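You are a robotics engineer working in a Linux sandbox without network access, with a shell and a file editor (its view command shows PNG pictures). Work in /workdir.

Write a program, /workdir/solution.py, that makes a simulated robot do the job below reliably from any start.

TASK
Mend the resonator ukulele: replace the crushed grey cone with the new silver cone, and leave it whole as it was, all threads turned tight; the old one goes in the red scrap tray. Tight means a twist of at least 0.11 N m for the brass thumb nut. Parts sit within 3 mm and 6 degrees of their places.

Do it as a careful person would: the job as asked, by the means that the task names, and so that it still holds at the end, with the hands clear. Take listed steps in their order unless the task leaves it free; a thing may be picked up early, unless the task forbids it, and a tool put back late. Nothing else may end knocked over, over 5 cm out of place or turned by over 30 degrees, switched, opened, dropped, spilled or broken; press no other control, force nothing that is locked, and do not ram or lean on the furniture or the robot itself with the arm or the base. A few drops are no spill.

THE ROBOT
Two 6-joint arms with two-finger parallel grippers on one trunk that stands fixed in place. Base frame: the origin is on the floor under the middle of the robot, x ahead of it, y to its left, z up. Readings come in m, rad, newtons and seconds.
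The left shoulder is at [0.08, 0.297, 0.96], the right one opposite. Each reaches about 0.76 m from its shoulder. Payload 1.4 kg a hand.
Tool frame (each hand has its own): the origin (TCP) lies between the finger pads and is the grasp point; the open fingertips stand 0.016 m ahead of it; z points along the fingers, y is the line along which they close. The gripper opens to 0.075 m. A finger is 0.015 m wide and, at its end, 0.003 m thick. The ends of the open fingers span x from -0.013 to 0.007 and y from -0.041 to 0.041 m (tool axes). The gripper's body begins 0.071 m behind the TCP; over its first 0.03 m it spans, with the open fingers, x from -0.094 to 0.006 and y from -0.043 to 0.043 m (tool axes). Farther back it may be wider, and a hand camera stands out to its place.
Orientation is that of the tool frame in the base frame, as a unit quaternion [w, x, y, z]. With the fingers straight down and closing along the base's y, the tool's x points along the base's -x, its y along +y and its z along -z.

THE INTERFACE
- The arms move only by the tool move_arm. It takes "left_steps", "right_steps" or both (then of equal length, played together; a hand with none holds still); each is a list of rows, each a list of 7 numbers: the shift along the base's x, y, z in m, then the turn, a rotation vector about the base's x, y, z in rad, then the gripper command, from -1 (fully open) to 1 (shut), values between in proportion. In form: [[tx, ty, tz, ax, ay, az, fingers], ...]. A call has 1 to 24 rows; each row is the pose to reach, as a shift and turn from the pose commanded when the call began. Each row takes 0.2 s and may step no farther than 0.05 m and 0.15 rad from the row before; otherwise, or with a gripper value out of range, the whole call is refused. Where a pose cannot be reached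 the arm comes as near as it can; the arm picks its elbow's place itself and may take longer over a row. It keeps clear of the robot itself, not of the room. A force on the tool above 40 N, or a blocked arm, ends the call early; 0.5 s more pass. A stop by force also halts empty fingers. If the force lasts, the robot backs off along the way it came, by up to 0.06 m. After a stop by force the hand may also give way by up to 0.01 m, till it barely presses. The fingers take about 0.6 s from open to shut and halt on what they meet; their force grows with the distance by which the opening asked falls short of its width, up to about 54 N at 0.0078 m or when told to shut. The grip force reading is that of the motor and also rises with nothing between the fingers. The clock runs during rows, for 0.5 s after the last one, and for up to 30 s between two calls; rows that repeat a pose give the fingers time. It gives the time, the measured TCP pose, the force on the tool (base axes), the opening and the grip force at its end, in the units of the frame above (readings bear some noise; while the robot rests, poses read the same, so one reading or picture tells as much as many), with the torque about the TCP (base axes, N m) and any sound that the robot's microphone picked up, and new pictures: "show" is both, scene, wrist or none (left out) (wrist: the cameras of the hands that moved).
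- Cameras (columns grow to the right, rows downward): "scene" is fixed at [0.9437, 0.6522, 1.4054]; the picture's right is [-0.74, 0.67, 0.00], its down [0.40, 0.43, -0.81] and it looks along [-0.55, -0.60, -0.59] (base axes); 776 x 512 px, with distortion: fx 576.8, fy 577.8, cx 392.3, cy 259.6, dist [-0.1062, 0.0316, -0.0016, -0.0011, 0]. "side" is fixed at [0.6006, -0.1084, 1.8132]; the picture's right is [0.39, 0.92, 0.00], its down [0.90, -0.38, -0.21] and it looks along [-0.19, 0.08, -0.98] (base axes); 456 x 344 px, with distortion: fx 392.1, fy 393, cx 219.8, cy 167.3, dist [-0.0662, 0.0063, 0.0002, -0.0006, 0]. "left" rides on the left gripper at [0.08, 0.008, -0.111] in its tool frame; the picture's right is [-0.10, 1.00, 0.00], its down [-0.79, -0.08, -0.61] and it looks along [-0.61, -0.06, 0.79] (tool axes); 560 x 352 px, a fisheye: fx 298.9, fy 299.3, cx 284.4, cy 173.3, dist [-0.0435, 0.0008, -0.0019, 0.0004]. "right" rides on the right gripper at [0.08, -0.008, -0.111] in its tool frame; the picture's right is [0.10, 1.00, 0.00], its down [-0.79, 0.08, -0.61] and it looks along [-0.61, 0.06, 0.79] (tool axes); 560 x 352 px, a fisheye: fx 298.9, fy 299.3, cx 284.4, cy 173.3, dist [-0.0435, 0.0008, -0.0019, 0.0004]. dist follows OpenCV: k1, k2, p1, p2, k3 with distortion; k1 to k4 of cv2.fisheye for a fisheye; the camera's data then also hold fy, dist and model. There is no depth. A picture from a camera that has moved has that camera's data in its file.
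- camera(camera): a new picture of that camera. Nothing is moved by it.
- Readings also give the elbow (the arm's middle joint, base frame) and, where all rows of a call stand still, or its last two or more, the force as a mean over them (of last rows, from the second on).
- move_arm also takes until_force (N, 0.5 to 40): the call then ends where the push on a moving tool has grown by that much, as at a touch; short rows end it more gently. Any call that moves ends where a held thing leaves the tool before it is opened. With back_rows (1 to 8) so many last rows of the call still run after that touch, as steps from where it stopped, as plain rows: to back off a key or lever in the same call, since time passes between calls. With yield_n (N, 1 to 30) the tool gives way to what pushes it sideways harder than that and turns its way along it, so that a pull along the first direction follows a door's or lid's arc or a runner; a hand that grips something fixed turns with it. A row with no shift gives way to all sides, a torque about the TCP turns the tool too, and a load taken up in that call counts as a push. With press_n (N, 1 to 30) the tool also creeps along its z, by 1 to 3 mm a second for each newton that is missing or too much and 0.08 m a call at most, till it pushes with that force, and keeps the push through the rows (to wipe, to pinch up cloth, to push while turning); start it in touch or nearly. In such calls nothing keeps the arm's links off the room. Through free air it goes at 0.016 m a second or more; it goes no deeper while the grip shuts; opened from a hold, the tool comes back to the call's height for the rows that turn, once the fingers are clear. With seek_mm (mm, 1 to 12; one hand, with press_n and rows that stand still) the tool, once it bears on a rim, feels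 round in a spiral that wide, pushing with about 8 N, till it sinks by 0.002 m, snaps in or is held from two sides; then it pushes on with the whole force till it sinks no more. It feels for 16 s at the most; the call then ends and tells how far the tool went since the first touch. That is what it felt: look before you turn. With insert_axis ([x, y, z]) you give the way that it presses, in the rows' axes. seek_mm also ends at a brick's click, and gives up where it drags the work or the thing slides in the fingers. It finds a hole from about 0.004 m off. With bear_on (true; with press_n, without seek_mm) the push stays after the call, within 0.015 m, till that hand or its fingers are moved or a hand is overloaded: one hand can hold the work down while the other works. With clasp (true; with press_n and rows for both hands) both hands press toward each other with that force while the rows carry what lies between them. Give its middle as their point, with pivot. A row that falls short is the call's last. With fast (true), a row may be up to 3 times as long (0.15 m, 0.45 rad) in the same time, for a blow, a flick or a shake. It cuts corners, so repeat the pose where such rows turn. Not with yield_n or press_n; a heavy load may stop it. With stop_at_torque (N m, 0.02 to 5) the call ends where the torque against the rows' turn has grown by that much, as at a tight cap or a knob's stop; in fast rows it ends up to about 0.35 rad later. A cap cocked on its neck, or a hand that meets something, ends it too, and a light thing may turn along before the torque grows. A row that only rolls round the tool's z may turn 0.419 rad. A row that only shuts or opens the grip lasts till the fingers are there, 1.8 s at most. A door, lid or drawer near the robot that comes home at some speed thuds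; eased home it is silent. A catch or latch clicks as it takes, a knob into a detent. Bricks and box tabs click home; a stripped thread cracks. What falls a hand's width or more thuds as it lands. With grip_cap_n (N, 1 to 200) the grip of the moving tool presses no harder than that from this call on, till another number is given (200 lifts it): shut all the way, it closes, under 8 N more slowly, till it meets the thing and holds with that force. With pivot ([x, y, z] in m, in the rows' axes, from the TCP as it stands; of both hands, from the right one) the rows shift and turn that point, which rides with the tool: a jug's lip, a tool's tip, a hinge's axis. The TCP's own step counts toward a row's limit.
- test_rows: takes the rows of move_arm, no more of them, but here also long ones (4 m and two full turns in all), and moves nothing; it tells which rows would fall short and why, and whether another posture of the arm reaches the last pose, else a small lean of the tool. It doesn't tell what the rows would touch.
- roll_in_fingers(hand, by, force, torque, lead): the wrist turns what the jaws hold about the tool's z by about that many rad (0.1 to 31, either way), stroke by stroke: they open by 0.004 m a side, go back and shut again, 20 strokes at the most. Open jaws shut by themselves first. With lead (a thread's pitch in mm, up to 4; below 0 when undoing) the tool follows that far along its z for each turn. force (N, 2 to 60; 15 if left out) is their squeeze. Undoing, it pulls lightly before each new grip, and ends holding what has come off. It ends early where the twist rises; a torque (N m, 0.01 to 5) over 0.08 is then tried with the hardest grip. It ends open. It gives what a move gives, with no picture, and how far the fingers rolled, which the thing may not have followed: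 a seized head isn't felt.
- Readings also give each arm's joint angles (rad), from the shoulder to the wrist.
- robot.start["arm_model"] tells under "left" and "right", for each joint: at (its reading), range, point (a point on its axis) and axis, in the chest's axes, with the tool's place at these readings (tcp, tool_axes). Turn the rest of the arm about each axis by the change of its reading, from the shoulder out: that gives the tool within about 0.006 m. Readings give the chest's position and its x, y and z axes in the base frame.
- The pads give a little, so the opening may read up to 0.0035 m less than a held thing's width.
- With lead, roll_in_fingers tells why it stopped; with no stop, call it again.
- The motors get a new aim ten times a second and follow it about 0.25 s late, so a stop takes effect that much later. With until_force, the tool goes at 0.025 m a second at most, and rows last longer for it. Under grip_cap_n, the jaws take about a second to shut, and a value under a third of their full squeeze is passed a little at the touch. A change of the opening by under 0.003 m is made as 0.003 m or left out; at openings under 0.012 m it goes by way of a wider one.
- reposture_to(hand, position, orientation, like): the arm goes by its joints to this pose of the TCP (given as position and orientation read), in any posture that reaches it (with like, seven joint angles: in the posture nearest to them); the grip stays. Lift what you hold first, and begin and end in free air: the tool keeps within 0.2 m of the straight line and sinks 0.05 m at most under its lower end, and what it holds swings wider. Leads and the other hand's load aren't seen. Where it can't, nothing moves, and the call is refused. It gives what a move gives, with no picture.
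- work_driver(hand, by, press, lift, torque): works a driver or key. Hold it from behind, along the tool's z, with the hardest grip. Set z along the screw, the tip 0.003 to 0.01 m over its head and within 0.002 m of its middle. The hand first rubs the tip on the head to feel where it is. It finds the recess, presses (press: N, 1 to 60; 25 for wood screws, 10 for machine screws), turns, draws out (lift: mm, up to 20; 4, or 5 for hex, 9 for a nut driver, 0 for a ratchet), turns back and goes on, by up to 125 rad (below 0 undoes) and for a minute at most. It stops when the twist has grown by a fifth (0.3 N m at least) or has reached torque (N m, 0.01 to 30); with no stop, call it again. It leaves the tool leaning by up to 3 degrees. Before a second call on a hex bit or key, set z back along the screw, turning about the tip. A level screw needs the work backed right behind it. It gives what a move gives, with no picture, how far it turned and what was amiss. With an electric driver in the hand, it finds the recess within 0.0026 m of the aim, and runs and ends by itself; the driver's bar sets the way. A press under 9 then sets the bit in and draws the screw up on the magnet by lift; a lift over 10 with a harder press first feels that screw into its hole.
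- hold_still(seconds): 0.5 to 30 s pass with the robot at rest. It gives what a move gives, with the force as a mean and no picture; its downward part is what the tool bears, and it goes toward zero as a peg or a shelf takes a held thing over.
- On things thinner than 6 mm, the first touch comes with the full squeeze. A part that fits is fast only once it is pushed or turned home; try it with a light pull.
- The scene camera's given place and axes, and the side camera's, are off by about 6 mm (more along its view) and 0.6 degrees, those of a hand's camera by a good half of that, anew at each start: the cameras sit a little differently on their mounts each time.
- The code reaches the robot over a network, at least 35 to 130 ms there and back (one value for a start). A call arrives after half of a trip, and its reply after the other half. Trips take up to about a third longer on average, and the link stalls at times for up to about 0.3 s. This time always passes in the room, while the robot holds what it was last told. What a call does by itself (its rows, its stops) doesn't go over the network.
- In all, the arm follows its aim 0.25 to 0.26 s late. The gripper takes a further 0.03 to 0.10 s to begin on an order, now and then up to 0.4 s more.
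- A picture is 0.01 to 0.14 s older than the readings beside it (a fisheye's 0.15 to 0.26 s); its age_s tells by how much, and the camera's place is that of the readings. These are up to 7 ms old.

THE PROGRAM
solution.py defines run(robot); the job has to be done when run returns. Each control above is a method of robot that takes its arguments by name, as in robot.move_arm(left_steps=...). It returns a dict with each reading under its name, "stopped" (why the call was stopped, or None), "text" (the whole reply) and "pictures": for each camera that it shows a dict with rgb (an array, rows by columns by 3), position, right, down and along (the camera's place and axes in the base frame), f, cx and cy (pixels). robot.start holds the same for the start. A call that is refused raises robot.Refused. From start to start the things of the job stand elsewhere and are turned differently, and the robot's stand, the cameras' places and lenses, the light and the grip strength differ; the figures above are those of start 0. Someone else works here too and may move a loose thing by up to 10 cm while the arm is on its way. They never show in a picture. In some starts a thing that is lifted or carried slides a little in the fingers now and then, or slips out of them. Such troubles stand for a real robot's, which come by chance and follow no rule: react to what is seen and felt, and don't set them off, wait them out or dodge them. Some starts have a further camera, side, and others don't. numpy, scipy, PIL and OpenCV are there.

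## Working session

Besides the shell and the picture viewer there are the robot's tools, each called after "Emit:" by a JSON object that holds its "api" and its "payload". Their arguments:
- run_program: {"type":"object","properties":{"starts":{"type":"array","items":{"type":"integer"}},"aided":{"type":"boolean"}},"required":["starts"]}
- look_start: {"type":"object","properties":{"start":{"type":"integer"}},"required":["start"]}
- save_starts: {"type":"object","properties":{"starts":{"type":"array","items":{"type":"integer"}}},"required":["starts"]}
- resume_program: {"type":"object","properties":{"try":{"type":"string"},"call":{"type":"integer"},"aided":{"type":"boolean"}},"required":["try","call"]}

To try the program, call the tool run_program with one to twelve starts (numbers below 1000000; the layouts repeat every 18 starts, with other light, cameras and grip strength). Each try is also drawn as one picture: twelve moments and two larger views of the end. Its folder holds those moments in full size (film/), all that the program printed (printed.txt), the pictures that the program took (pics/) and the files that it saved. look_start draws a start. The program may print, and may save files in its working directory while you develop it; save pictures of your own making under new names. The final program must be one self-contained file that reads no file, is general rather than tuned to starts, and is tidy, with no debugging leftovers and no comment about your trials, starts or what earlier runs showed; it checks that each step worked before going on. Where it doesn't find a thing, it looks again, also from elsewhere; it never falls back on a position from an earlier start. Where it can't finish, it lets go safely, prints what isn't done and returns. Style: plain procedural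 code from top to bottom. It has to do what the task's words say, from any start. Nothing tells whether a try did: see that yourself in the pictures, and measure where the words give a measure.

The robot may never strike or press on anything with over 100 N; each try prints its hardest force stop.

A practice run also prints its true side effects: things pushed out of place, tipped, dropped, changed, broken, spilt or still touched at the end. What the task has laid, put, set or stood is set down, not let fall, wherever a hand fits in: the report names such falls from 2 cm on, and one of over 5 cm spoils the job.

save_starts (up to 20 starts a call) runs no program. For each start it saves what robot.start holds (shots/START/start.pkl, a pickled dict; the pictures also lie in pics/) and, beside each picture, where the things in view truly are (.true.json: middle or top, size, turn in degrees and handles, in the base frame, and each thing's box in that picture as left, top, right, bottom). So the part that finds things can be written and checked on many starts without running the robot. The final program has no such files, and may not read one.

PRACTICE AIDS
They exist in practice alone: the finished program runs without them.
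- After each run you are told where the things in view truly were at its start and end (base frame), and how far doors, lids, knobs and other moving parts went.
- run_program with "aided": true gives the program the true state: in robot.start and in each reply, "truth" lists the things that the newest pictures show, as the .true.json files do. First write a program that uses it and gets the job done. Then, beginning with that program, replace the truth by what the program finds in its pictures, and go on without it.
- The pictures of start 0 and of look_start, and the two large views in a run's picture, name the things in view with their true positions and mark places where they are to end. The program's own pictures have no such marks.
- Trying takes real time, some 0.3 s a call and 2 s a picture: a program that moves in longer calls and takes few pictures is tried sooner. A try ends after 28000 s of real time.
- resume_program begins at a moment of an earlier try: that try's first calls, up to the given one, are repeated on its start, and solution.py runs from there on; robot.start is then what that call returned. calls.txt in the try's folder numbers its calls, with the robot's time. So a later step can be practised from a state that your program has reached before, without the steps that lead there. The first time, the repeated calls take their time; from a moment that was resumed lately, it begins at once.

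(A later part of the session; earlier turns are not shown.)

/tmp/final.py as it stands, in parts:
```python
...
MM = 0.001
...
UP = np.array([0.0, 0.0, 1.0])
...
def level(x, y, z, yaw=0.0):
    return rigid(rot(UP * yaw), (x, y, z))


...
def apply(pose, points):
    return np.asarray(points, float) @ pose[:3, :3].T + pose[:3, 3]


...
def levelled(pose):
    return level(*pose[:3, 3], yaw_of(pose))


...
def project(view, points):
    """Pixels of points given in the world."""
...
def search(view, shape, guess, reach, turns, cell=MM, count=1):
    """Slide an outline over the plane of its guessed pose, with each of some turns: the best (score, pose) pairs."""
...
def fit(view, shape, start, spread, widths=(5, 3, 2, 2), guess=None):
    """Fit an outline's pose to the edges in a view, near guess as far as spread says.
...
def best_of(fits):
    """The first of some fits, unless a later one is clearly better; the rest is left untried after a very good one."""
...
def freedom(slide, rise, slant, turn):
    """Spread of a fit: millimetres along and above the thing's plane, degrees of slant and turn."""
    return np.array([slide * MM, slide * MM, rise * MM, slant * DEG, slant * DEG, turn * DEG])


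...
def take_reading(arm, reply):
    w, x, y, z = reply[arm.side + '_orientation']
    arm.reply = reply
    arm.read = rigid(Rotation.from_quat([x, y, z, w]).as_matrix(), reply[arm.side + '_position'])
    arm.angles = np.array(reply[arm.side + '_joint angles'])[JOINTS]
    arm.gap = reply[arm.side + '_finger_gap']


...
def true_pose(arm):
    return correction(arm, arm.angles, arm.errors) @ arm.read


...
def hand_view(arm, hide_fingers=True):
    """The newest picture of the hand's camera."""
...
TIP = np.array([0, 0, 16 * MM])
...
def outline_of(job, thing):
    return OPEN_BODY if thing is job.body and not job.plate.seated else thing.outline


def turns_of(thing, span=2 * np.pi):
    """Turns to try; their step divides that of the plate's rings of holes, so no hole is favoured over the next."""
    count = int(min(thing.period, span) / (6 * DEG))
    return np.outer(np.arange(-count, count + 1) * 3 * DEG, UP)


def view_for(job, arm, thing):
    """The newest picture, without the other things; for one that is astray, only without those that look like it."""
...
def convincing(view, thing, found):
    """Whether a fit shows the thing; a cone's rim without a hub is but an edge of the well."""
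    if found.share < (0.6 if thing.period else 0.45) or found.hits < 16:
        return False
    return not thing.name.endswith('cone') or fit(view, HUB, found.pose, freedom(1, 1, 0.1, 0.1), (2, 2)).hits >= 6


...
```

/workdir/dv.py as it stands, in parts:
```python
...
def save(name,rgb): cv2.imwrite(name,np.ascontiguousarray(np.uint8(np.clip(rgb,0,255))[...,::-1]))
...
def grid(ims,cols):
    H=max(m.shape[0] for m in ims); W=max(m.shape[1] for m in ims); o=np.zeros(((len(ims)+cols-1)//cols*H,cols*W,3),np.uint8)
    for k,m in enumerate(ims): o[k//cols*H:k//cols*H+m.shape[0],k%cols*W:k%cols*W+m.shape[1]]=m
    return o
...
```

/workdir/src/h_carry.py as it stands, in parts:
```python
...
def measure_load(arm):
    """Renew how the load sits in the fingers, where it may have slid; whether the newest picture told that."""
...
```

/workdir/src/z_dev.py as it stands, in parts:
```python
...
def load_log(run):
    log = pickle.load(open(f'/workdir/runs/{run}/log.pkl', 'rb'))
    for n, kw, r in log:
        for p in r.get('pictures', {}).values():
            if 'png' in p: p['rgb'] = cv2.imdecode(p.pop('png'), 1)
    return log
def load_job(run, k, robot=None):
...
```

```bash
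cd /workdir && grep -n "nut.* 90 0\.7" runs/041_start52/notes.txt | head -3 | cut -c1-200; cat > t67.py <<'E'
from dv import *
import re
def crop(run,c,k,sel):
    log=load_log(run); job=load_job(run,k); arm=job.left; take_reading(arm,log[c][2]); v=hand_view(arm)
    ts=[t for t in log[c][2]['truth'] if 'thumb' in t['name'] and sel(t)]
    out=[]
    for t in ts[:1]:
        u=project(v,np.array(t['centre'])).astype(int); u=np.clip(u,40,[519,311])
        out.append(cv2.resize(v.lens['rgb'][u[1]-40:u[1]+40,u[0]-40:u[0]+40],None,fx=5,fy=5,interpolation=cv2.INTER_CUBIC))
    return out
ims=[]
for c in (115,125,357): ims+=crop('045_start96',c,2,lambda t:t['tilt']>170)
s=open('runs/045_start96/notes.txt').read()
for c in [int(x) for x in re.findall(r'#(\d+) t\d+ sight thumb nut',s)][:1]: ims+=crop('045_start96',c,2,lambda t:t['tilt']<10 and t['centre'][2]<0.75)
for run in ('036_start0','036_start11','036_start17','041_start52'):
    log=load_log(run)
    cs=[c for c,(n,kw,r) in enumerate(log) if 'left' in r.get('pictures',{}) and any('thumb' in t['name'] and 80<t['tilt']<100 for t in r.get('truth',[]))]
    print(run,cs[:8],[t for t in log[cs[0]][2]['truth'] if 'thumb' in t['name'] and t['tilt']>80])
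    for c in cs[:2]: ims+=crop(run,c,1,lambda t:80<t['tilt']<100)
save('v/a.png',grid(ims,4))
E
python3 t67.py
```

```text
57:        TRUE nut [0.412, 0.197, 0.744] -134.0  0.74 | nut [0.644, 0.059, 0.747] -146.0 90 0.737 | nut [0.456, 0.078, 0.805] -100.0  0.8
61:        TRUE body [0.523, 0.084, 0.774] -100.0  0.74 | nut [0.412, 0.197, 0.744] -134.0  0.74 | nut [0.644, 0.059, 0.747] -146.0 90 0.737 | nut [0.456, 0.078, 0.805] -100.0  0.8
66:        TRUE nut [0.412, 0.197, 0.744] -134.0  0.74 | nut [0.644, 0.059, 0.747] -146.0 90 0.737 | nut [0.456, 0.078, 0.805] -100.0  0.8
036_start0 [95, 96, 97, 99, 100, 117, 118, 122] [{'name': 'brass thumb nut', 'centre': [0.592, 0.118, 0.747], 'size': [0.016, 0.016, 0.009], 'yaw': 12.0, 'tilt': 90, 'foot_top_z': [0.737, 0.758]}]
036_start11 [52, 53, 54, 56, 57, 75, 76, 80] [{'name': 'brass thumb nut', 'centre': [0.266, 0.274, 0.747], 'size': [0.016, 0.016, 0.009], 'yaw': 17.0, 'tilt': 90, 'foot_top_z': [0.737, 0.758]}]
036_start17 [51, 52, 53, 55, 56, 73, 74, 78] [{'name': 'brass thumb nut', 'centre': [0.339, 0.428, 0.747], 'size': [0.016, 0.016, 0.009], 'yaw': -70.0, 'tilt': 90, 'foot_top_z': [0.737, 0.758]}]
041_start52 [138, 143, 144, 145, 146, 147, 148, 153] [{'name': 'brass thumb nut', 'centre': [0.644, 0.059, 0.747], 'size': [0.016, 0.016, 0.009], 'yaw': -146.0, 'tilt': 90, 'foot_top_z': [0.737, 0.758]}]Traceback (most recent call last):
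  File "/workdir/t67.py", line 19, in <module>
    for c in cs[:2]: ims+=crop(run,c,1,lambda t:80<t['tilt']<100)
                          ~~~~^^^^^^^^^^^^^^^^^^^^^^^^^^^^^^^^^^^
  File "/workdir/t67.py", line 4, in crop
    log=load_log(run); job=load_job(run,k); arm=job.left; take_reading(arm,log[c][2]); v=hand_view(arm)
                           ~~~~~~~~^^^^^^^
  File "/workdir/src/z_dev.py", line 52, in load_job
    call, job = pickle.load(open(f'/workdir/runs/{run}/step%02d.pkl' % k, 'rb')); log = load_log(run)[:call + 1]
                            ~~~~^^^^^^^^^^^^^^^^^^^^^^^^^^^^^^^^^^^^^^^^^^^^^^^
FileNotFoundError: [Errno 2] No such file or directory: '/workdir/runs/041_start52/step01.pkl'
```

View /workdir/v/a.png

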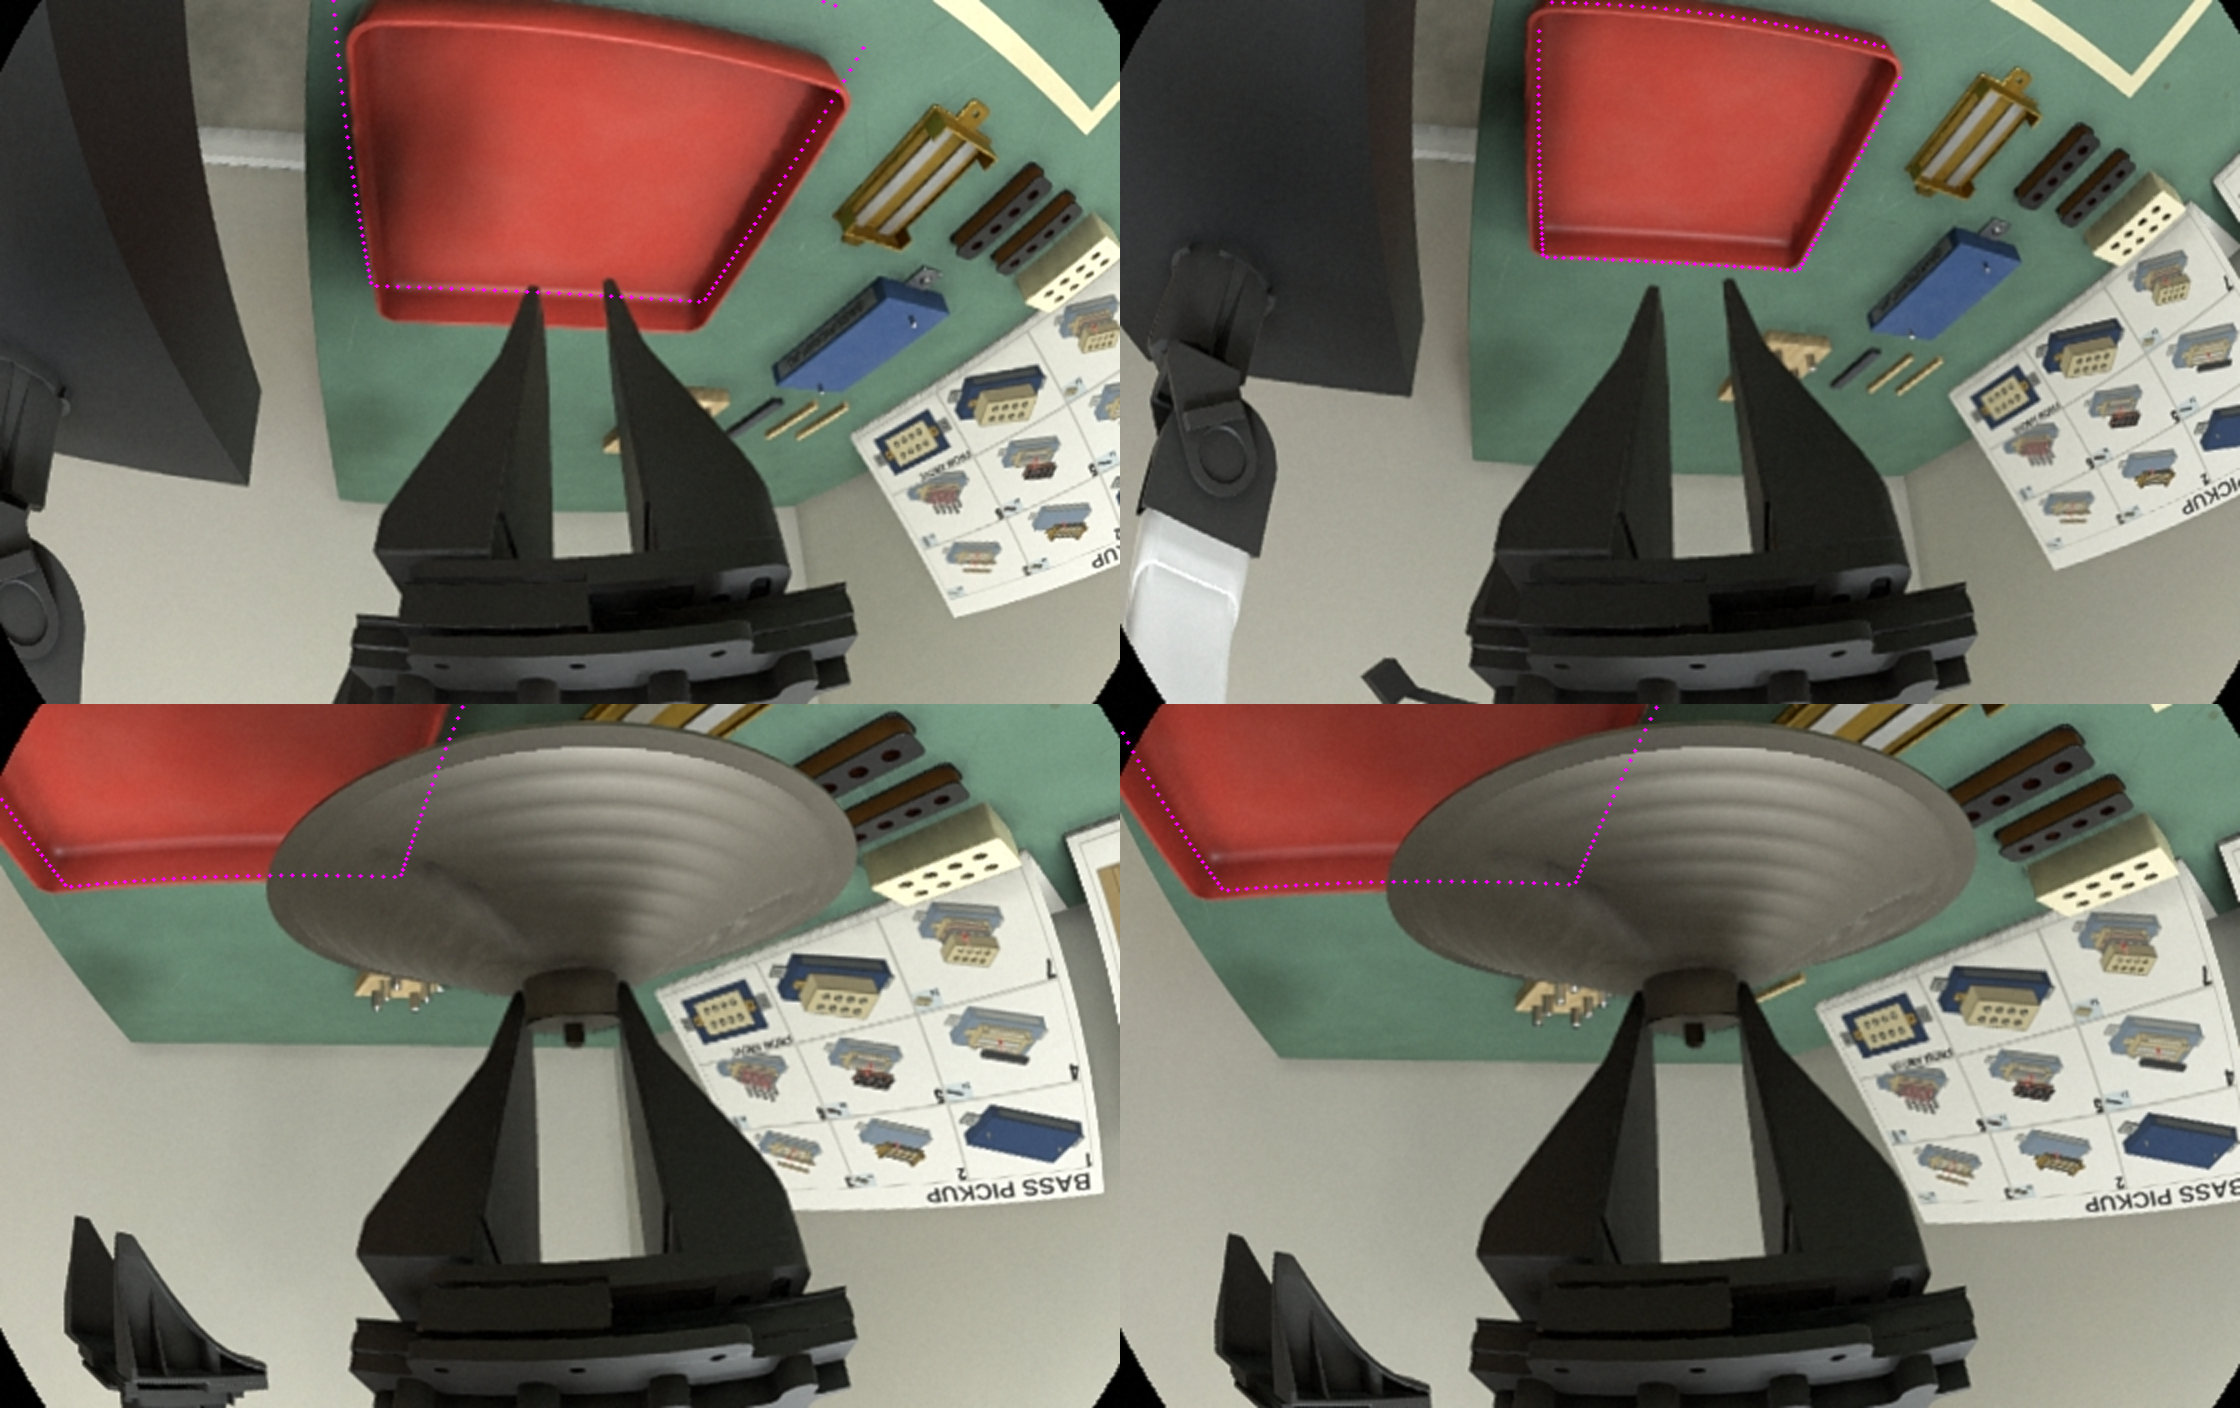

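```bash
cd /workdir && ls runs/041_start52/*.pkl; sed -i 's/for c in cs\[:2\]: ims+=crop(run,c,1,/k=int(sorted(_g.glob(f"runs\/{run}\/step*.pkl"))[-1][-6:-4])\n    for c in cs[:3]: ims+=crop(run,c,k,/; s/^import re/import re,glob as _g/' t67.py && python3 t67.py > /dev/null && python3 -c "
import cv2; im=cv2.imread('/workdir/v/a.png'); cv2.imwrite('/workdir/v/a.png',cv2.resize(im,None,fx=0.7,fy=0.7,interpolation=cv2.INTER_AREA))"
```

```text
runs/041_start52/log.pkl
runs/041_start52/step02.pkl
```

View /workdir/v/a.png

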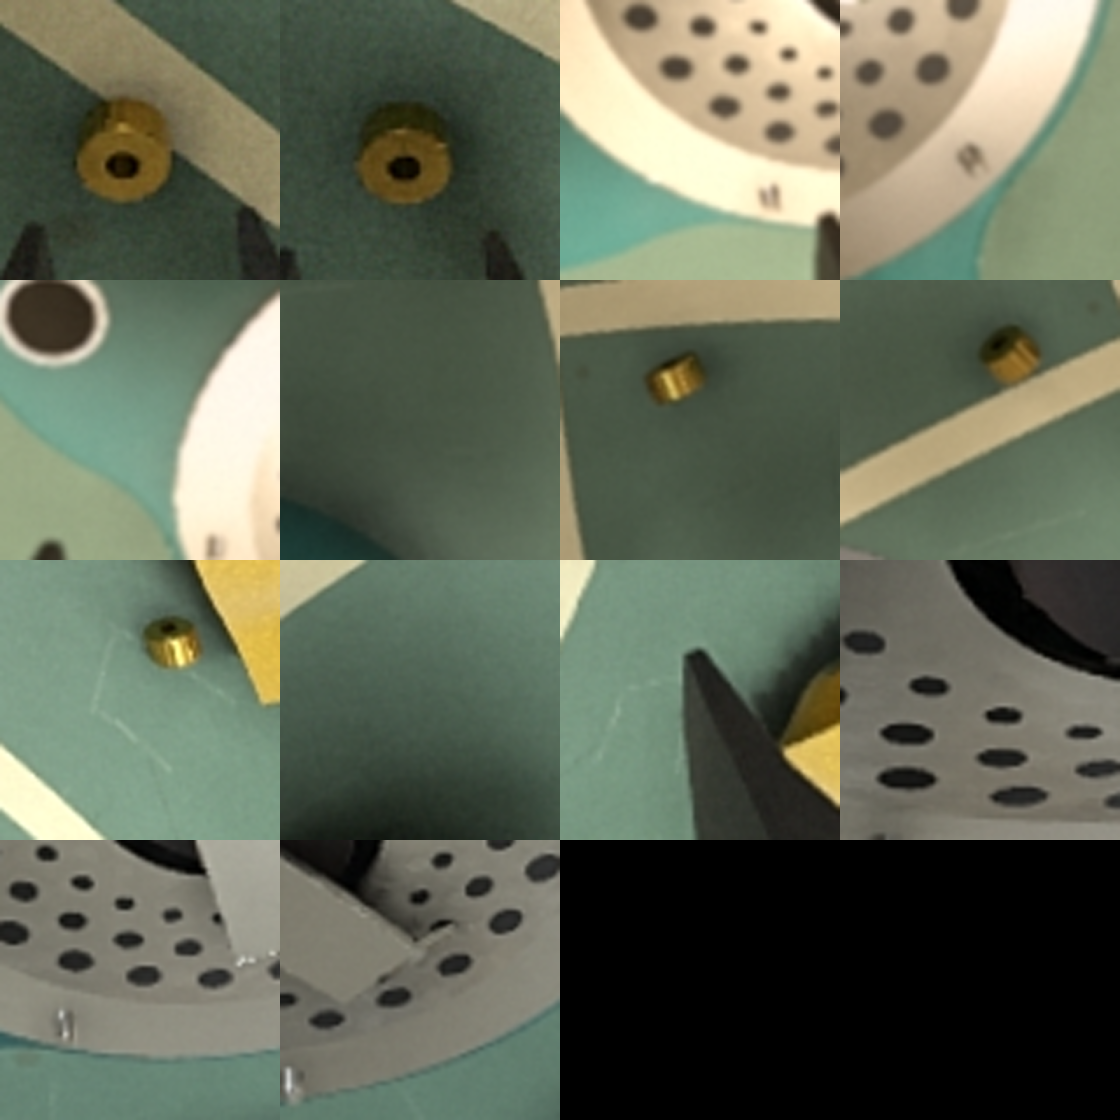

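```bash
cd /workdir && cp -r src src_bak_045 && cat > t68.py <<'E'
from dv import *
import glob,re,sys,copy
from multiprocessing import Pool
def note(*a,**k): pass
def sight2(job, arm, thing, reach, rise, widths):
    view, outline = view_for(job, arm, thing), outline_of(job, thing)
    last = levelled(thing.pose)
    spread = freedom(3 if rise==2 else 5, rise, 0.4, 2)
    searches = [(0, ()), (0.02, turns_of(thing, 0.25)), (reach, turns_of(thing))][:2 + (reach > 0.02)]
    guesses = (search(view, outline, last, span, turns, max(0.7 * MM, span / 90))[0][1] if span else last for span, turns in searches)
    found = best_of(fit(view, outline, guess, spread, widths) for guess in guesses)
    ok=convincing(view, thing, found)
    if ok: thing.pose=found.pose
    return ok,found
def one(d):
    run=d.split('/')[1]; notes=open(d+'/notes.txt').read()
    if 'STEP 6' not in notes: return ''
    part=notes.split('STEP 6')[1].split('STEP 7')[0]
    if run.endswith('93'): part=part.split('TROUBLE')[0]
    cs=sorted({int(c) for c in re.findall(r'#(\d+) t\d+ sight tray',part)})
    log=load_log(run); job0=load_job(run,6); 
    try: job7=load_job(run,7)
    except Exception: job7=job0
    res=[]
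    for rise,widths in ((2,(5,3,2,2)),(10,(8,5,3,2,2))):
        job=copy.deepcopy(job0); job.right=job7.right; out=[]; first=True
        for c in cs:
            r=log[c][2]; side='right' if 'right_steps' in log[c][1] else 'left'; arm=getattr(job,side); take_reading(arm,r)
            held=r[side+'_finger_gap']<0.0245 and r[side+'_finger_force']>20
            tr={t['name']:np.array(t['centre']) for t in r['truth'] if 'centre' in t}
            if held:
                if first:
                    tool=true_pose(arm); arm.load=job.old_cone; job.old_cone.seated=False
                    tip=apply(tool,TIP); arm.held=inv(tool)@level(tip[0],tip[1],tip[2]-0.024,0); measure_load(arm); first=False
                measure_load(arm)
            elif not first: break
            ok,f=sight2(job,arm,job.tray,0.13 if not held or abs(apply(true_pose(arm),TIP)[:2]-job.tray.pose[:2,3]).max()>0.05 else 0.02,rise,widths)
            if held and 'red scrap tray' in tr and 'crushed grey cone' in tr:
                e=(job.tray.pose[:3,3]+UP*0.014-apply(job.old_cone.pose,[0,0,0.018]))-(tr['red scrap tray']-tr['crushed grey cone'])
                out.append(e)
            elif not held: s0=f.share
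        res.append('%s %.2f n%d %s'%(side[0],s0,len(out),(out[-1]*1e3).round(0) if out else ''))
    return run[-8:]+'  '+'   |   '.join(x.ljust(30) for x in res)
with Pool(8) as p:
    for s in p.map(one,sorted(glob.glob('runs/04[345]_start*'))):
        if s: print(s)
E
nproc; time python3 t68.py
```

```text
2
 held crushed cone 0.39 44 [-4.   0.9 -2.7  0.5  0.2  0. ]
 held crushed cone 0.39 44 [-4.   0.9 -2.7  0.5  0.2  0. ]
 held crushed cone 0.48 54 [-4.7 -0.9 -1.8  0.1 -0.1 -0. ]
 held crushed cone 0.39 44 [-4.   0.9 -2.7  0.5  0.2  0. ]
 held crushed cone 0.39 44 [-4.   0.9 -2.7  0.5  0.2  0. ]
 held crushed cone 0.48 54 [-4.7 -0.9 -1.8  0.1 -0.1 -0. ]
 held crushed cone 0.42 47 [-0.4  1.8 -2.1 -0.8 -1.   0. ]
 held crushed cone 0.42 47 [-0.4  1.8 -2.1 -0.8 -1.   0. ]
 held crushed cone 0.47 53 [-0.8  1.9 -2.1 -0.8 -1.   0. ]
 held crushed cone 0.42 47 [-0.4  1.8 -2.1 -0.8 -1.   0. ]
 held crushed cone 0.42 47 [-0.4  1.8 -2.1 -0.8 -1.   0. ]
 held crushed cone 0.47 53 [-0.8  1.9 -2.1 -0.8 -1.   0. ]
 held crushed cone 0.83 72 [-3.2 -0.4  0.3 -0.3  0.4 -0. ]
 held crushed cone 0.83 72 [-0.3 -0.   0.1 -0.   0.1 -0. ]
 held crushed cone 0.73 64 [ 0.1  0.   0.   0.1  0.  -0. ]
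 held crushed cone 0.69 60 [-0.1 -0.   0.1 -0.  -0.1 -0. ]
 held crushed cone 0.83 72 [-3.2 -0.4  0.3 -0.3  0.4 -0. ]
 held crushed cone 0.83 72 [-0.3 -0.   0.1 -0.   0.1 -0. ]
 held crushed cone 0.73 64 [ 0.1  0.   0.   0.1  0.  -0. ]
 held crushed cone 0.69 60 [-0.1 -0.   0.1 -0.  -0.1 -0. ]
 held crushed cone 0.83 69 [-1.7  3.5 -0.5 -0.3 -0.1  0. ]
 held crushed cone 0.86 71 [-0.1  0.1 -0.1 -0.1 -0.1 -0. ]
 held crushed cone 0.92 76 [ 0.1 -0.1 -0.3 -0.2  0.  -0. ]
 held crushed cone 0.86 71 [-0.1  0.   0.5  0.4  0.1  0. ]
 held crushed cone 0.83 69 [-1.7  3.5 -0.5 -0.3 -0.1  0. ]
 held crushed cone 0.86 71 [-0.1  0.1 -0.1 -0.1 -0.1 -0. ]
 held crushed cone 0.92 76 [ 0.1 -0.1 -0.3 -0.2  0.  -0. ]
 held crushed cone 0.86 71 [-0.1  0.   0.5  0.4  0.1  0. ]
 held crushed cone 0.85 73 [-1.6  3.7  0.5  0.2 -0.  -0. ]
 held crushed cone 0.87 74 [-0.1  0.   0.1  0.  -0.  -0. ]
 held crushed cone 0.83 71 [ 0.1 -0.1 -0.2 -0.1  0.  -0. ]
 held crushed cone 0.84 72 [-0.1  0.   0.2  0.   0.1 -0. ]
 held crushed cone 0.85 73 [-1.6  3.7  0.5  0.2 -0.  -0. ]
 held crushed cone 0.87 74 [-0.1  0.   0.1  0.  -0.  -0. ]
 held crushed cone 0.83 71 [ 0.1 -0.1 -0.2 -0.1  0.  -0. ]
 held crushed cone 0.84 72 [-0.1  0.   0.2  0.   0.1 -0. ]
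 held crushed cone 0.81 70 [-2.6 -0.9  0.5 -0.1  0.   0. ]
 held crushed cone 0.82 70 [-0.2 -0.   0.1 -0.1  0.1 -0. ]
 held crushed cone 0.89 77 [ 0.1 -0.1  0.   0.   0.1  0. ]
 held crushed cone 0.85 72 [-0.1  0.1  0.  -0.  -0.1 -0. ]
 held crushed cone 0.91 79 [ 0.1 -0.  -0.   0.   0.1  0. ]
 held crushed cone 0.79 68 [-0.1  0.   0.1 -0.   0.1  0. ]
 held crushed cone 0.81 70 [-2.6 -0.9  0.5 -0.1  0.   0. ]
 held crushed cone 0.82 70 [-0.2 -0.   0.1 -0.1  0.1 -0. ]
 held crushed cone 0.89 77 [ 0.1 -0.1  0.   0.   0.1  0. ]
 held crushed cone 0.85 72 [-0.1  0.1  0.  -0.  -0.1 -0. ]
 held crushed cone 0.91 79 [ 0.1 -0.  -0.   0.   0.1  0. ]
 held crushed cone 0.79 68 [-0.1  0.   0.1 -0.   0.1  0. ]
 held crushed cone 0.8 79 [-2.9 -0.3 -0.3  0.1 -0.1  0. ]
 held crushed cone 0.82 81 [-0.3 -0.   0.2 -0.1  0.2 -0. ]
 held crushed cone 0.75 74 [-0.1  0.   0.1  0.1  0.   0. ]
 held crushed cone 0.8 79 [-2.9 -0.3 -0.3  0.1 -0.1  0. ]
 held crushed cone 0.82 81 [-0.3 -0.   0.2 -0.1  0.2 -0. ]
 held crushed cone 0.75 74 [-0.1  0.   0.1  0.1  0.   0. ]
 held crushed cone 0.87 76 [-1.1  2.4  1.5 -0.5 -0.4  0. ]
 held crushed cone 0.86 74 [-0.1  0.   0.   0.  -0.   0. ]
 held crushed cone 0.79 69 [ 0.1 -0.1 -0.   0.   0.   0. ]
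 held crushed cone 0.84 72 [-0.1  0.1  0.1  0.1  0.1  0. ]
 held crushed cone 0.87 76 [-1.1  2.4  1.5 -0.5 -0.4  0. ]
 held crushed cone 0.86 74 [-0.1  0.   0.   0.  -0.   0. ]
 held crushed cone 0.79 69 [ 0.1 -0.1 -0.   0.   0.   0. ]
 held crushed cone 0.84 72 [-0.1  0.1  0.1  0.1  0.1  0. ]
 held crushed cone 0.51 58 [-2.2 -0.  -2.1  0.6 -0.4 -0. ]
 held crushed cone 0.51 58 [ 0.  0.  0.  0. -0.  0.]
 held crushed cone 0.61 69 [-0.4  0.3  0.2  0.2  0.  -0. ]
 held crushed cone 0.51 58 [-2.2 -0.  -2.1  0.6 -0.4 -0. ]
 held crushed cone 0.51 58 [ 0.  0.  0.  0. -0.  0.]
 held crushed cone 0.61 69 [-0.4  0.3  0.2  0.2  0.  -0. ]
 held crushed cone 0.87 77 [-1.7 -0.2  0.1 -0.1  0.1  0. ]
 held crushed cone 0.87 77 [-0.2  0.   0.1 -0.   0.   0. ]
 held crushed cone 0.78 69 [ 0.1  0.1  0.2  0.3 -0.  -0. ]
 held crushed cone 0.74 66 [-0.1 -0.   0.1 -0.2 -0.  -0. ]
 held crushed cone 0.87 77 [-1.7 -0.2  0.1 -0.1  0.1  0. ]
 held crushed cone 0.87 77 [-0.2  0.   0.1 -0.   0.   0. ]
 held crushed cone 0.78 69 [ 0.1  0.1  0.2  0.3 -0.  -0. ]
 held crushed cone 0.74 66 [-0.1 -0.   0.1 -0.2 -0.  -0. ]
 held crushed cone 0.45 50 [-2.7 -0.6 -2.6  0.2 -1.2 -0. ]
 held crushed cone 0.45 50 [-2.7 -0.6 -2.6  0.2 -1.2 -0. ]
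 held crushed cone 0.57 64 [-3.1 -0.4 -2.5  0.2 -1.2 -0. ]
 held crushed cone 0.45 50 [-2.7 -0.6 -2.6  0.2 -1.2 -0. ]
 held crushed cone 0.45 50 [-2.7 -0.6 -2.6  0.2 -1.2 -0. ]
 held crushed cone 0.57 64 [-3.1 -0.4 -2.5  0.2 -1.2 -0. ]
 held crushed cone 0.85 78 [-2.7  0.1 -0.7 -0.1 -0.   0. ]
 held crushed cone 0.85 78 [-0.3  0.   0.1 -0.   0.1  0. ]
 held crushed cone 0.7 65 [-0.   0.1  0.1 -0.1  0.1 -0. ]
 held crushed cone 0.74 69 [-0.2  0.   0.  -0.   0.1 -0. ]
 held crushed cone 0.85 78 [-2.7  0.1 -0.7 -0.1 -0.   0. ]
 held crushed cone 0.85 78 [-0.3  0.   0.1 -0.   0.1  0. ]
 held crushed cone 0.7 65 [-0.   0.1  0.1 -0.1  0.1 -0. ]
 held crushed cone 0.74 69 [-0.2  0.   0.  -0.   0.1 -0. ]
 held crushed cone 0.81 72 [-1.1  2.8  0.8 -0.5 -0.9  0. ]
 held crushed cone 0.79 70 [-0.1 -0.   0.   0.  -0.1  0. ]
 held crushed cone 0.8 71 [ 0.1 -0.1 -0.   0.1  0.1  0. ]
 held crushed cone 0.77 69 [-0.1  0.  -0.  -0.  -0.  -0. ]
 held crushed cone 0.81 72 [-1.1  2.8  0.8 -0.5 -0.9  0. ]
 held crushed cone 0.79 70 [-0.1 -0.   0.   0.  -0.1  0. ]
 held crushed cone 0.8 71 [ 0.1 -0.1 -0.   0.1  0.1  0. ]
 held crushed cone 0.77 69 [-0.1  0.  -0.  -0.  -0.  -0. ]
 held crushed cone 0.8 74 [-3.1 -0.7 -0.4 -0.4  0.2 -0. ]
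 held crushed cone 0.8 74 [-0.3 -0.   0.2 -0.   0.2 -0. ]
 held crushed cone 0.85 78 [ 0.   0.   0.1 -0.   0.1 -0. ]
 held crushed cone 0.67 62 [-0.2  0.   0.2  0.   0.  -0. ]
 held crushed cone 0.8 74 [-3.1 -0.7 -0.4 -0.4  0.2 -0. ]
 held crushed cone 0.8 74 [-0.3 -0.   0.2 -0.   0.2 -0. ]
 held crushed cone 0.85 78 [ 0.   0.   0.1 -0.   0.1 -0. ]
 held crushed cone 0.67 62 [-0.2  0.   0.2  0.   0.  -0. ]
 held crushed cone 0.87 75 [-4.6 -1.6 -0.9 -0.5  0.6 -0. ]
 held crushed cone 0.88 76 [-0.1 -0.   0.1 -0.1  0.1 -0. ]
 held crushed cone 0.92 79 [ 0.  -0.   0.  -0.   0.1 -0. ]
 held crushed cone 0.73 63 [-0.1  0.   0.1  0.   0.1  0. ]
 held crushed cone 0.87 75 [-4.6 -1.6 -0.9 -0.5  0.6 -0. ]
 held crushed cone 0.88 76 [-0.1 -0.   0.1 -0.1  0.1 -0. ]
 held crushed cone 0.92 79 [ 0.  -0.   0.  -0.   0.1 -0. ]
 held crushed cone 0.73 63 [-0.1  0.   0.1  0.   0.1  0. ]
 held crushed cone 0.46 52 [-3.6 -0.4  4.5 -0.5 13.3 -0.2]
 held crushed cone 0.45 51 [-0.  -0.1  0.1  0.  -0.1  0. ]
 held crushed cone 0.38 44 [ 0.2 -4.   0.4  0.4 -0.1 -0. ]
 held crushed cone 0.46 52 [-3.6 -0.4  4.5 -0.5 13.3 -0.2]
 held crushed cone 0.45 51 [-0.  -0.1  0.1  0.  -0.1  0. ]
 held crushed cone 0.38 44 [ 0.2 -4.   0.4  0.4 -0.1 -0. ]
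 held crushed cone 0.49 55 [-3.1 -0.3 -2.1  0.2  0.2  0. ]
 held crushed cone 0.49 55 [-0.1 -0.   0.  -0.   0.   0. ]
 held crushed cone 0.65 73 [-0.3 -0.1  0.  -0.2  0.1 -0. ]
 held crushed cone 0.49 55 [-3.1 -0.3 -2.1  0.2  0.2  0. ]
 held crushed cone 0.49 55 [-0.1 -0.   0.  -0.   0.   0. ]
 held crushed cone 0.65 73 [-0.3 -0.1  0.  -0.2  0.1 -0. ]
 held crushed cone 0.45 51 [-2.8  2.8 -3.2 -0.9 -1.   0. ]
 held crushed cone 0.46 51 [-0.3  0.   0.1  0.   0.  -0. ]
 held crushed cone 0.46 51 [-0.5 -0.3  0.2 -0.5  0.4 -0. ]
 held crushed cone 0.62 69 [ 0.   0.3  0.1  0.3 -0.2 -0. ]
 held crushed cone 0.45 51 [-2.8  2.8 -3.2 -0.9 -1.   0. ]
 held crushed cone 0.46 51 [-0.3  0.   0.1  0.   0.  -0. ]
 held crushed cone 0.46 51 [-0.5 -0.3  0.2 -0.5  0.4 -0. ]
 held crushed cone 0.62 69 [ 0.   0.3  0.1  0.3 -0.2 -0. ]
 held crushed cone 0.74 65 [-1.3  3.4  1.1  0.1 -0.4 -0. ]
 held crushed cone 0.74 66 [-0.1  0.   0.   0.  -0.1 -0. ]
 held crushed cone 0.74 66 [ 0.2 -0.1 -0.   0.1  0.1  0. ]
 held crushed cone 0.73 66 [-0.2  0.1  0.1  0.   0.  -0. ]
 held crushed cone 0.74 65 [-1.3  3.4  1.1  0.1 -0.4 -0. ]
 held crushed cone 0.74 66 [-0.1  0.   0.   0.  -0.1 -0. ]
 held crushed cone 0.74 66 [ 0.2 -0.1 -0.   0.1  0.1  0. ]
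 held crushed cone 0.73 66 [-0.2  0.1  0.1  0.   0.  -0. ]
 held crushed cone 0.82 74 [-4.1 -0.8 -1.3 -0.4  0.7 -0. ]
 held crushed cone 0.81 73 [-0.1 -0.   0.1 -0.   0.1  0. ]
 held crushed cone 0.82 74 [ 0.  -0.  -0.1 -0.   0.1 -0. ]
 held crushed cone 0.72 65 [-0.3  0.1  0.3  0.   0.  -0. ]
 held crushed cone 0.82 74 [-4.1 -0.8 -1.3 -0.4  0.7 -0. ]
 held crushed cone 0.81 73 [-0.1 -0.   0.1 -0.   0.1  0. ]
 held crushed cone 0.82 74 [ 0.  -0.  -0.1 -0.   0.1 -0. ]
 held crushed cone 0.72 65 [-0.3  0.1  0.3  0.   0.  -0. ]
 held crushed cone 0.71 67 [-2.3 -1.3 -0.8  0.1 -0.6  0. ]
 held crushed cone 0.71 67 [-0.2 -0.1  0.1 -0.1  0.1 -0. ]
 held crushed cone 0.71 68 [-0.1  0.  -0.  -0.2  0.1 -0. ]
 held crushed cone 0.71 67 [-2.3 -1.3 -0.8  0.1 -0.6  0. ]
 held crushed cone 0.71 67 [-0.2 -0.1  0.1 -0.1  0.1 -0. ]
 held crushed cone 0.71 68 [-0.1  0.  -0.  -0.2  0.1 -0. ]
 held crushed cone 0.8 76 [-3.2 -0.7 -1.3 -0.5  0.7 -0. ]
 held crushed cone 0.78 74 [-0.3 -0.   0.2 -0.1  0.2 -0. ]
 held crushed cone 0.72 68 [ 0.1  0.2 -0.  -0.   0.  -0. ]
 held crushed cone 0.75 71 [-0.3 -0.1  0.3 -0.1  0.2 -0. ]
 held crushed cone 0.8 76 [-3.2 -0.7 -1.3 -0.5  0.7 -0. ]
 held crushed cone 0.78 74 [-0.3 -0.   0.2 -0.1  0.2 -0. ]
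 held crushed cone 0.72 68 [ 0.1  0.2 -0.  -0.   0.  -0. ]
 held crushed cone 0.75 71 [-0.3 -0.1  0.3 -0.1  0.2 -0. ]
 held crushed cone 0.65 73 [-1.6  3.9 -1.3 -0.1 -0.8 -0. ]
 held crushed cone 0.69 77 [-0.1  0.1  0.   0.  -0.   0. ]
 held crushed cone 0.71 80 [-0.1  0.1 -0.   0.1  0.1 -0. ]
 held crushed cone 0.65 73 [-1.6  3.9 -1.3 -0.1 -0.8 -0. ]
 held crushed cone 0.69 77 [-0.1  0.1  0.   0.  -0.   0. ]
 held crushed cone 0.71 80 [-0.1  0.1 -0.   0.1  0.1 -0. ]
 held crushed cone 0.75 70 [-3.1 -0.8 -0.5 -0.5  0.2 -0. ]
 held crushed cone 0.78 73 [-0.4 -0.1  0.2 -0.   0.3 -0. ]
 held crushed cone 0.77 72 [ 0.2  0.1 -0.1 -0.1  0.1 -0. ]
 held crushed cone 0.72 67 [-0.2 -0.1  0.3  0.1 -0.1 -0. ]
 held crushed cone 0.75 70 [-3.1 -0.8 -0.5 -0.5  0.2 -0. ]
 held crushed cone 0.78 73 [-0.4 -0.1  0.2 -0.   0.3 -0. ]
 held crushed cone 0.77 72 [ 0.2  0.1 -0.1 -0.1  0.1 -0. ]
 held crushed cone 0.72 67 [-0.2 -0.1  0.3  0.1 -0.1 -0. ]
 held crushed cone 0.81 76 [-1.8 -0.3 -0.  -0.1  0.1  0. ]
 held crushed cone 0.81 76 [-0.1 -0.   0.1 -0.   0.1  0. ]
 held crushed cone 0.76 71 [ 0.1  0.1 -0.1  0.  -0.1 -0. ]
 held crushed cone 0.72 68 [-0.1 -0.   0.2 -0.   0.   0. ]
 held crushed cone 0.81 76 [-1.8 -0.3 -0.  -0.1  0.1  0. ]
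 held crushed cone 0.81 76 [-0.1 -0.   0.1 -0.   0.1  0. ]
 held crushed cone 0.76 71 [ 0.1  0.1 -0.1  0.  -0.1 -0. ]
 held crushed cone 0.72 68 [-0.1 -0.   0.2 -0.   0.   0. ]
 held crushed cone 0.78 72 [-3.9 -0.2 -0.9 -0.3  0.5 -0. ]
 held crushed cone 0.74 68 [-0.1 -0.   0.1  0.   0.1  0. ]
 held crushed cone 0.68 63 [-0.1  0.1  0.  -0.   0.3  0. ]
 held crushed cone 0.73 67 [-0.2 -0.1  0.1 -0.1 -0.1 -0. ]
 held crushed cone 0.78 72 [-3.9 -0.2 -0.9 -0.3  0.5 -0. ]
 held crushed cone 0.74 68 [-0.1 -0.   0.1  0.   0.1  0. ]
 held crushed cone 0.68 63 [-0.1  0.1  0.  -0.   0.3  0. ]
 held crushed cone 0.73 67 [-0.2 -0.1  0.1 -0.1 -0.1 -0. ]
 held crushed cone 0.5 56 [-2.4  2.3 -1.9 -1.  -0.8  0. ]
 held crushed cone 0.5 56 [-0.1 -0.   0.1 -0.  -0.   0. ]
 held crushed cone 0.53 59 [-0.5  0.1  0.3 -0.2  0.  -0. ]
 held crushed cone 0.5 56 [-2.4  2.3 -1.9 -1.  -0.8  0. ]
 held crushed cone 0.5 56 [-0.1 -0.   0.1 -0.  -0.   0. ]
 held crushed cone 0.53 59 [-0.5  0.1  0.3 -0.2  0.  -0. ]
 held crushed cone 0.87 75 [-1.4  3.8 -0.  -0.1 -0.4  0. ]
 held crushed cone 0.9 77 [-0.1  0.  -0.  -0.  -0.1 -0. ]
 held crushed cone 0.79 68 [ 0.2 -0.1 -0.1 -0.1  0.  -0. ]
 held crushed cone 0.86 74 [-0.2  0.1  0.3  0.3  0.1  0. ]
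 held crushed cone 0.87 75 [-1.4  3.8 -0.  -0.1 -0.4  0. ]
 held crushed cone 0.9 77 [-0.1  0.  -0.  -0.  -0.1 -0. ]
 held crushed cone 0.79 68 [ 0.2 -0.1 -0.1 -0.1  0.  -0. ]
 held crushed cone 0.86 74 [-0.2  0.1  0.3  0.3  0.1  0. ]
 held crushed cone 0.69 70 [-1.7  3.1 -0.9 -0.8 -0.4  0. ]
 held crushed cone 0.67 69 [-0.1  0.1  0.   0.1  0.   0. ]
 held crushed cone 0.76 78 [-0.1  0.  -0.1  0.1  0.1  0. ]
 held crushed cone 0.69 70 [-1.7  3.1 -0.9 -0.8 -0.4  0. ]
 held crushed cone 0.67 69 [-0.1  0.1  0.   0.1  0.   0. ]
 held crushed cone 0.76 78 [-0.1  0.  -0.1  0.1  0.1  0. ]
 held crushed cone 0.84 72 [-1.1  2.4 -1.  -0.6 -0.   0. ]
 held crushed cone 0.86 72 [-0.1  0.1 -0.1 -0.1 -0.1  0. ]
 held crushed cone 0.86 73 [ 0.1 -0.1 -0.2 -0.2 -0.1 -0. ]
 held crushed cone 0.74 64 [-0.1  0.   0.6  0.5  0.2  0. ]
 held crushed cone 0.84 72 [-1.1  2.4 -1.  -0.6 -0.   0. ]
 held crushed cone 0.86 72 [-0.1  0.1 -0.1 -0.1 -0.1  0. ]
 held crushed cone 0.86 73 [ 0.1 -0.1 -0.2 -0.2 -0.1 -0. ]
 held crushed cone 0.74 64 [-0.1  0.   0.6  0.5  0.2  0. ]
 held crushed cone 0.74 84 [-1.4  2.4 -1.2 -1.7 -0.4  0. ]
 held crushed cone 0.74 84 [-0.1  0.   0.   0.   0.  -0. ]
 held crushed cone 0.72 81 [-0.1 -0.1 -0.  -0.   0.   0. ]
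 held crushed cone 0.74 84 [-1.4  2.4 -1.2 -1.7 -0.4  0. ]
 held crushed cone 0.74 84 [-0.1  0.   0.   0.   0.  -0. ]
 held crushed cone 0.72 81 [-0.1 -0.1 -0.  -0.   0.   0. ]
 held crushed cone 0.72 67 [-4.9 -1.3 -0.4 -0.5  0.5 -0. ]
 held crushed cone 0.73 68 [-0.2 -0.1  0.2  0.   0.2 -0. ]
 held crushed cone 0.69 66 [ 0.1  0.1 -0.  -0.1  0.1 -0. ]
 held crushed cone 0.74 70 [-0.1 -0.1  0.  -0.1 -0.1  0. ]
 held crushed cone 0.72 67 [-4.9 -1.3 -0.4 -0.5  0.5 -0. ]
 held crushed cone 0.73 68 [-0.2 -0.1  0.2  0.   0.2 -0. ]
 held crushed cone 0.69 66 [ 0.1  0.1 -0.  -0.1  0.1 -0. ]
 held crushed cone 0.74 70 [-0.1 -0.1  0.  -0.1 -0.1  0. ]
 held crushed cone 0.79 73 [-1.4  2.9  0.2 -0.1 -0.2  0. ]
 held crushed cone 0.79 73 [-0.1  0.   0.1  0.1 -0.   0. ]
 held crushed cone 0.76 70 [ 0.  -0.1  0.1  0.   0.  -0. ]
 held crushed cone 0.79 73 [-1.4  2.9  0.2 -0.1 -0.2  0. ]
 held crushed cone 0.79 73 [-0.1  0.   0.1  0.1 -0.   0. ]
 held crushed cone 0.76 70 [ 0.  -0.1  0.1  0.   0.  -0. ]
 held crushed cone 0.78 82 [-3.5  0.1 -1.7 -0.1  0.3 -0. ]
 held crushed cone 0.78 82 [-0.1  0.   0.   0.   0.   0. ]
 held crushed cone 0.74 78 [-0.3  0.1  0.2 -0.   0.  -0. ]
 held crushed cone 0.78 82 [-3.5  0.1 -1.7 -0.1  0.3 -0. ]
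 held crushed cone 0.78 82 [-0.1  0.   0.   0.   0.   0. ]
 held crushed cone 0.74 78 [-0.3  0.1  0.2 -0.   0.  -0. ]
 held crushed cone 0.79 84 [-1.8  3.9 -1.1 -1.6 -0.1  0. ]
 held crushed cone 0.77 82 [-0.1  0.1  0.   0.1 -0.   0. ]
 held crushed cone 0.75 80 [ 0.1  0.2 -0.1  0.2  0.3  0. ]
 held crushed cone 0.72 76 [-0.1 -0.2  0.1 -0.1 -0.2  0. ]
 held crushed cone 0.77 82 [ 0.1 -0.  -0.1  0.   0.1  0. ]
 held crushed cone 0.83 88 [-0.2  0.1  0.1  0.2 -0.1 -0. ]
 held crushed cone 0.79 84 [-1.8  3.9 -1.1 -1.6 -0.1  0. ]
 held crushed cone 0.77 82 [-0.1  0.1  0.   0.1 -0.   0. ]
 held crushed cone 0.75 80 [ 0.1  0.2 -0.1  0.2  0.3  0. ]
 held crushed cone 0.72 76 [-0.1 -0.2  0.1 -0.1 -0.2  0. ]
 held crushed cone 0.77 82 [ 0.1 -0.  -0.1  0.   0.1  0. ]
 held crushed cone 0.83 88 [-0.2  0.1  0.1  0.2 -0.1 -0. ]
 held crushed cone 0.73 66 [-2.3 -0.8  0.1  0.3 -0.7 -0. ]
 held crushed cone 0.73 66 [-0.4  0.1  0.2 -0.1  0.  -0. ]
 held crushed cone 0.89 80 [-0.  -0.   0.1 -0.1  0.1 -0. ]
 held crushed cone 0.76 68 [-0.3  0.1  0.3 -0.1  0.1  0. ]
 held crushed cone 0.73 66 [-2.3 -0.8  0.1  0.3 -0.7 -0. ]
 held crushed cone 0.73 66 [-0.4  0.1  0.2 -0.1  0.  -0. ]
 held crushed cone 0.89 80 [-0.  -0.   0.1 -0.1  0.1 -0. ]
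 held crushed cone 0.76 68 [-0.3  0.1  0.3 -0.1  0.1  0. ]
_start54  r 0.97 n2 [-3. -0. -1.]          |   r 0.97 n2 [-3. -0. -1.]       
_start55  l 0.92 n2 [-2. -1.  0.]          |   l 0.92 n2 [ 1. -3.  0.]       
_start57  r 0.99 n2 [ 1.  0. -1.]          |   r 1.00 n2 [ 1.  0. -1.]       
_start58  r 0.97 n3 [-3. -2. -1.]          |   r 0.97 n3 [-2. -2. -1.]       
_start61  l 0.88 n2 [ 0. -3. -0.]          |   l 0.88 n2 [ 0. -3. -0.]       
_start63  r 0.92 n3 [-1. -0. -1.]          |   r 0.92 n3 [ 1. -0. -1.]       
_start64  l 0.92 n3 [ 1. -5. -1.]          |   l 0.56 n3 [ 0. -8. -2.]       
_start66  r 0.94 n3 [-1. -2. -1.]          |   r 0.94 n3 [-3. -2. -0.]       
_start67  r 0.98 n2 [3. 1. 0.]             |   r 0.91 n2 [ 5.  4. -0.]       
_start69  r 0.82 n3 [ 1. -1. -1.]          |   r 0.82 n3 [ 4. -2. -1.]       
_start70  l 0.97 n3 [-0. -3. -1.]          |   l 0.97 n3 [-0. -3. -1.]       
_start71  r 0.93 n5 [-2. -4.  0.]          |   r 0.93 n5 [ 2. -0. -1.]       
_start72  r 0.96 n2 [-1. -1. -1.]          |   r 0.96 n2 [-1. -1. -1.]       
_start73  l 0.94 n3 [ 3. -4. -1.]          |   l 0.93 n3 [ 3. -4. -1.]       
_start76  r 1.00 n3 [-3. -2. -1.]          |   r 0.99 n3 [-3. -2. -1.]       
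_start77  r 1.00 n3 [-3. -3. -0.]          |   r 1.00 n3 [-1. -2. -0.]       
_start79  l 0.89 n2 [-0. -3.  0.]          |   l 0.84 n2 [-0. -3.  0.]       
_start81  r 0.87 n3 [-2. -1. -1.]          |   r 0.93 n3 [ 0. -1. -1.]       
_start82  l 0.95 n3 [-1. -5. -2.]          |   l 0.95 n3 [-1. -5. -2.]       
_start84  r 0.98 n3 [-1. -1. -1.]          |   r 0.98 n3 [-2. -2. -1.]       
_start85  r 0.87 n2 [ 4.  1. -0.]          |   r 0.95 n2 [ 4.  1. -0.]       
_start86  r 0.99 n3 [-4. -2. -1.]          |   r 0.99 n3 [-3. -2. -1.]       
_start87  r 0.87 n3 [-2. -0. -1.]          |   r 0.87 n3 [ 2. -0. -1.]       
_start88  l 0.95 n3 [ 0. -4. -1.]          |   l 0.96 n3 [-0. -4. -1.]       
start101  l 0.94 n2 [ 0. -2. -2.]          |   l 0.94 n2 [ 0. -2. -2.]       
start104  r 0.96 n2 [-4. -2. -1.]          |   r 0.96 n2 [-4. -2. -1.]       
start105  r 0.86 n2 [-1. -0. -0.]          |   r 0.82 n2 [ 0. -0. -0.]       
start106  l 0.94 n3 [-1. -4. -1.]          |   l 0.94 n3 [-1. -5. -1.]       
start107  r 0.84 n3 [ 2. -0. -1.]          |   r 0.92 n3 [ 2. -0. -1.]       
_start90  r 0.96 n2 [-9. -2. -9.]          |   r 0.96 n2 [-9. -2. -9.]       
_start91  l 0.94 n2 [-1. -1.  0.]          |   l 0.93 n2 [-0. -1.  0.]       
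_start92  l 0.96 n3 [-0. -3. -0.]          |   l 0.96 n3 [-0. -3. -0.]       
_start93  l 0.67 n5 [ -9. -32. -12.]       |   l 0.94 n5 [ 1. -6. -2.]       
_start96  r 0.94 n0                        |   r 0.94 n0                     
_start97  l 0.83 n2 [ 0. -3. -0.]          |   l 0.90 n2 [ 0. -3. -0.]       
_start98  l 0.94 n3 [ 0. -1. -1.]          |   l 0.94 n3 [-1.  2. -1.]       
real	1m32.189s
user	2m50.696s
sys	0m6.205s
```

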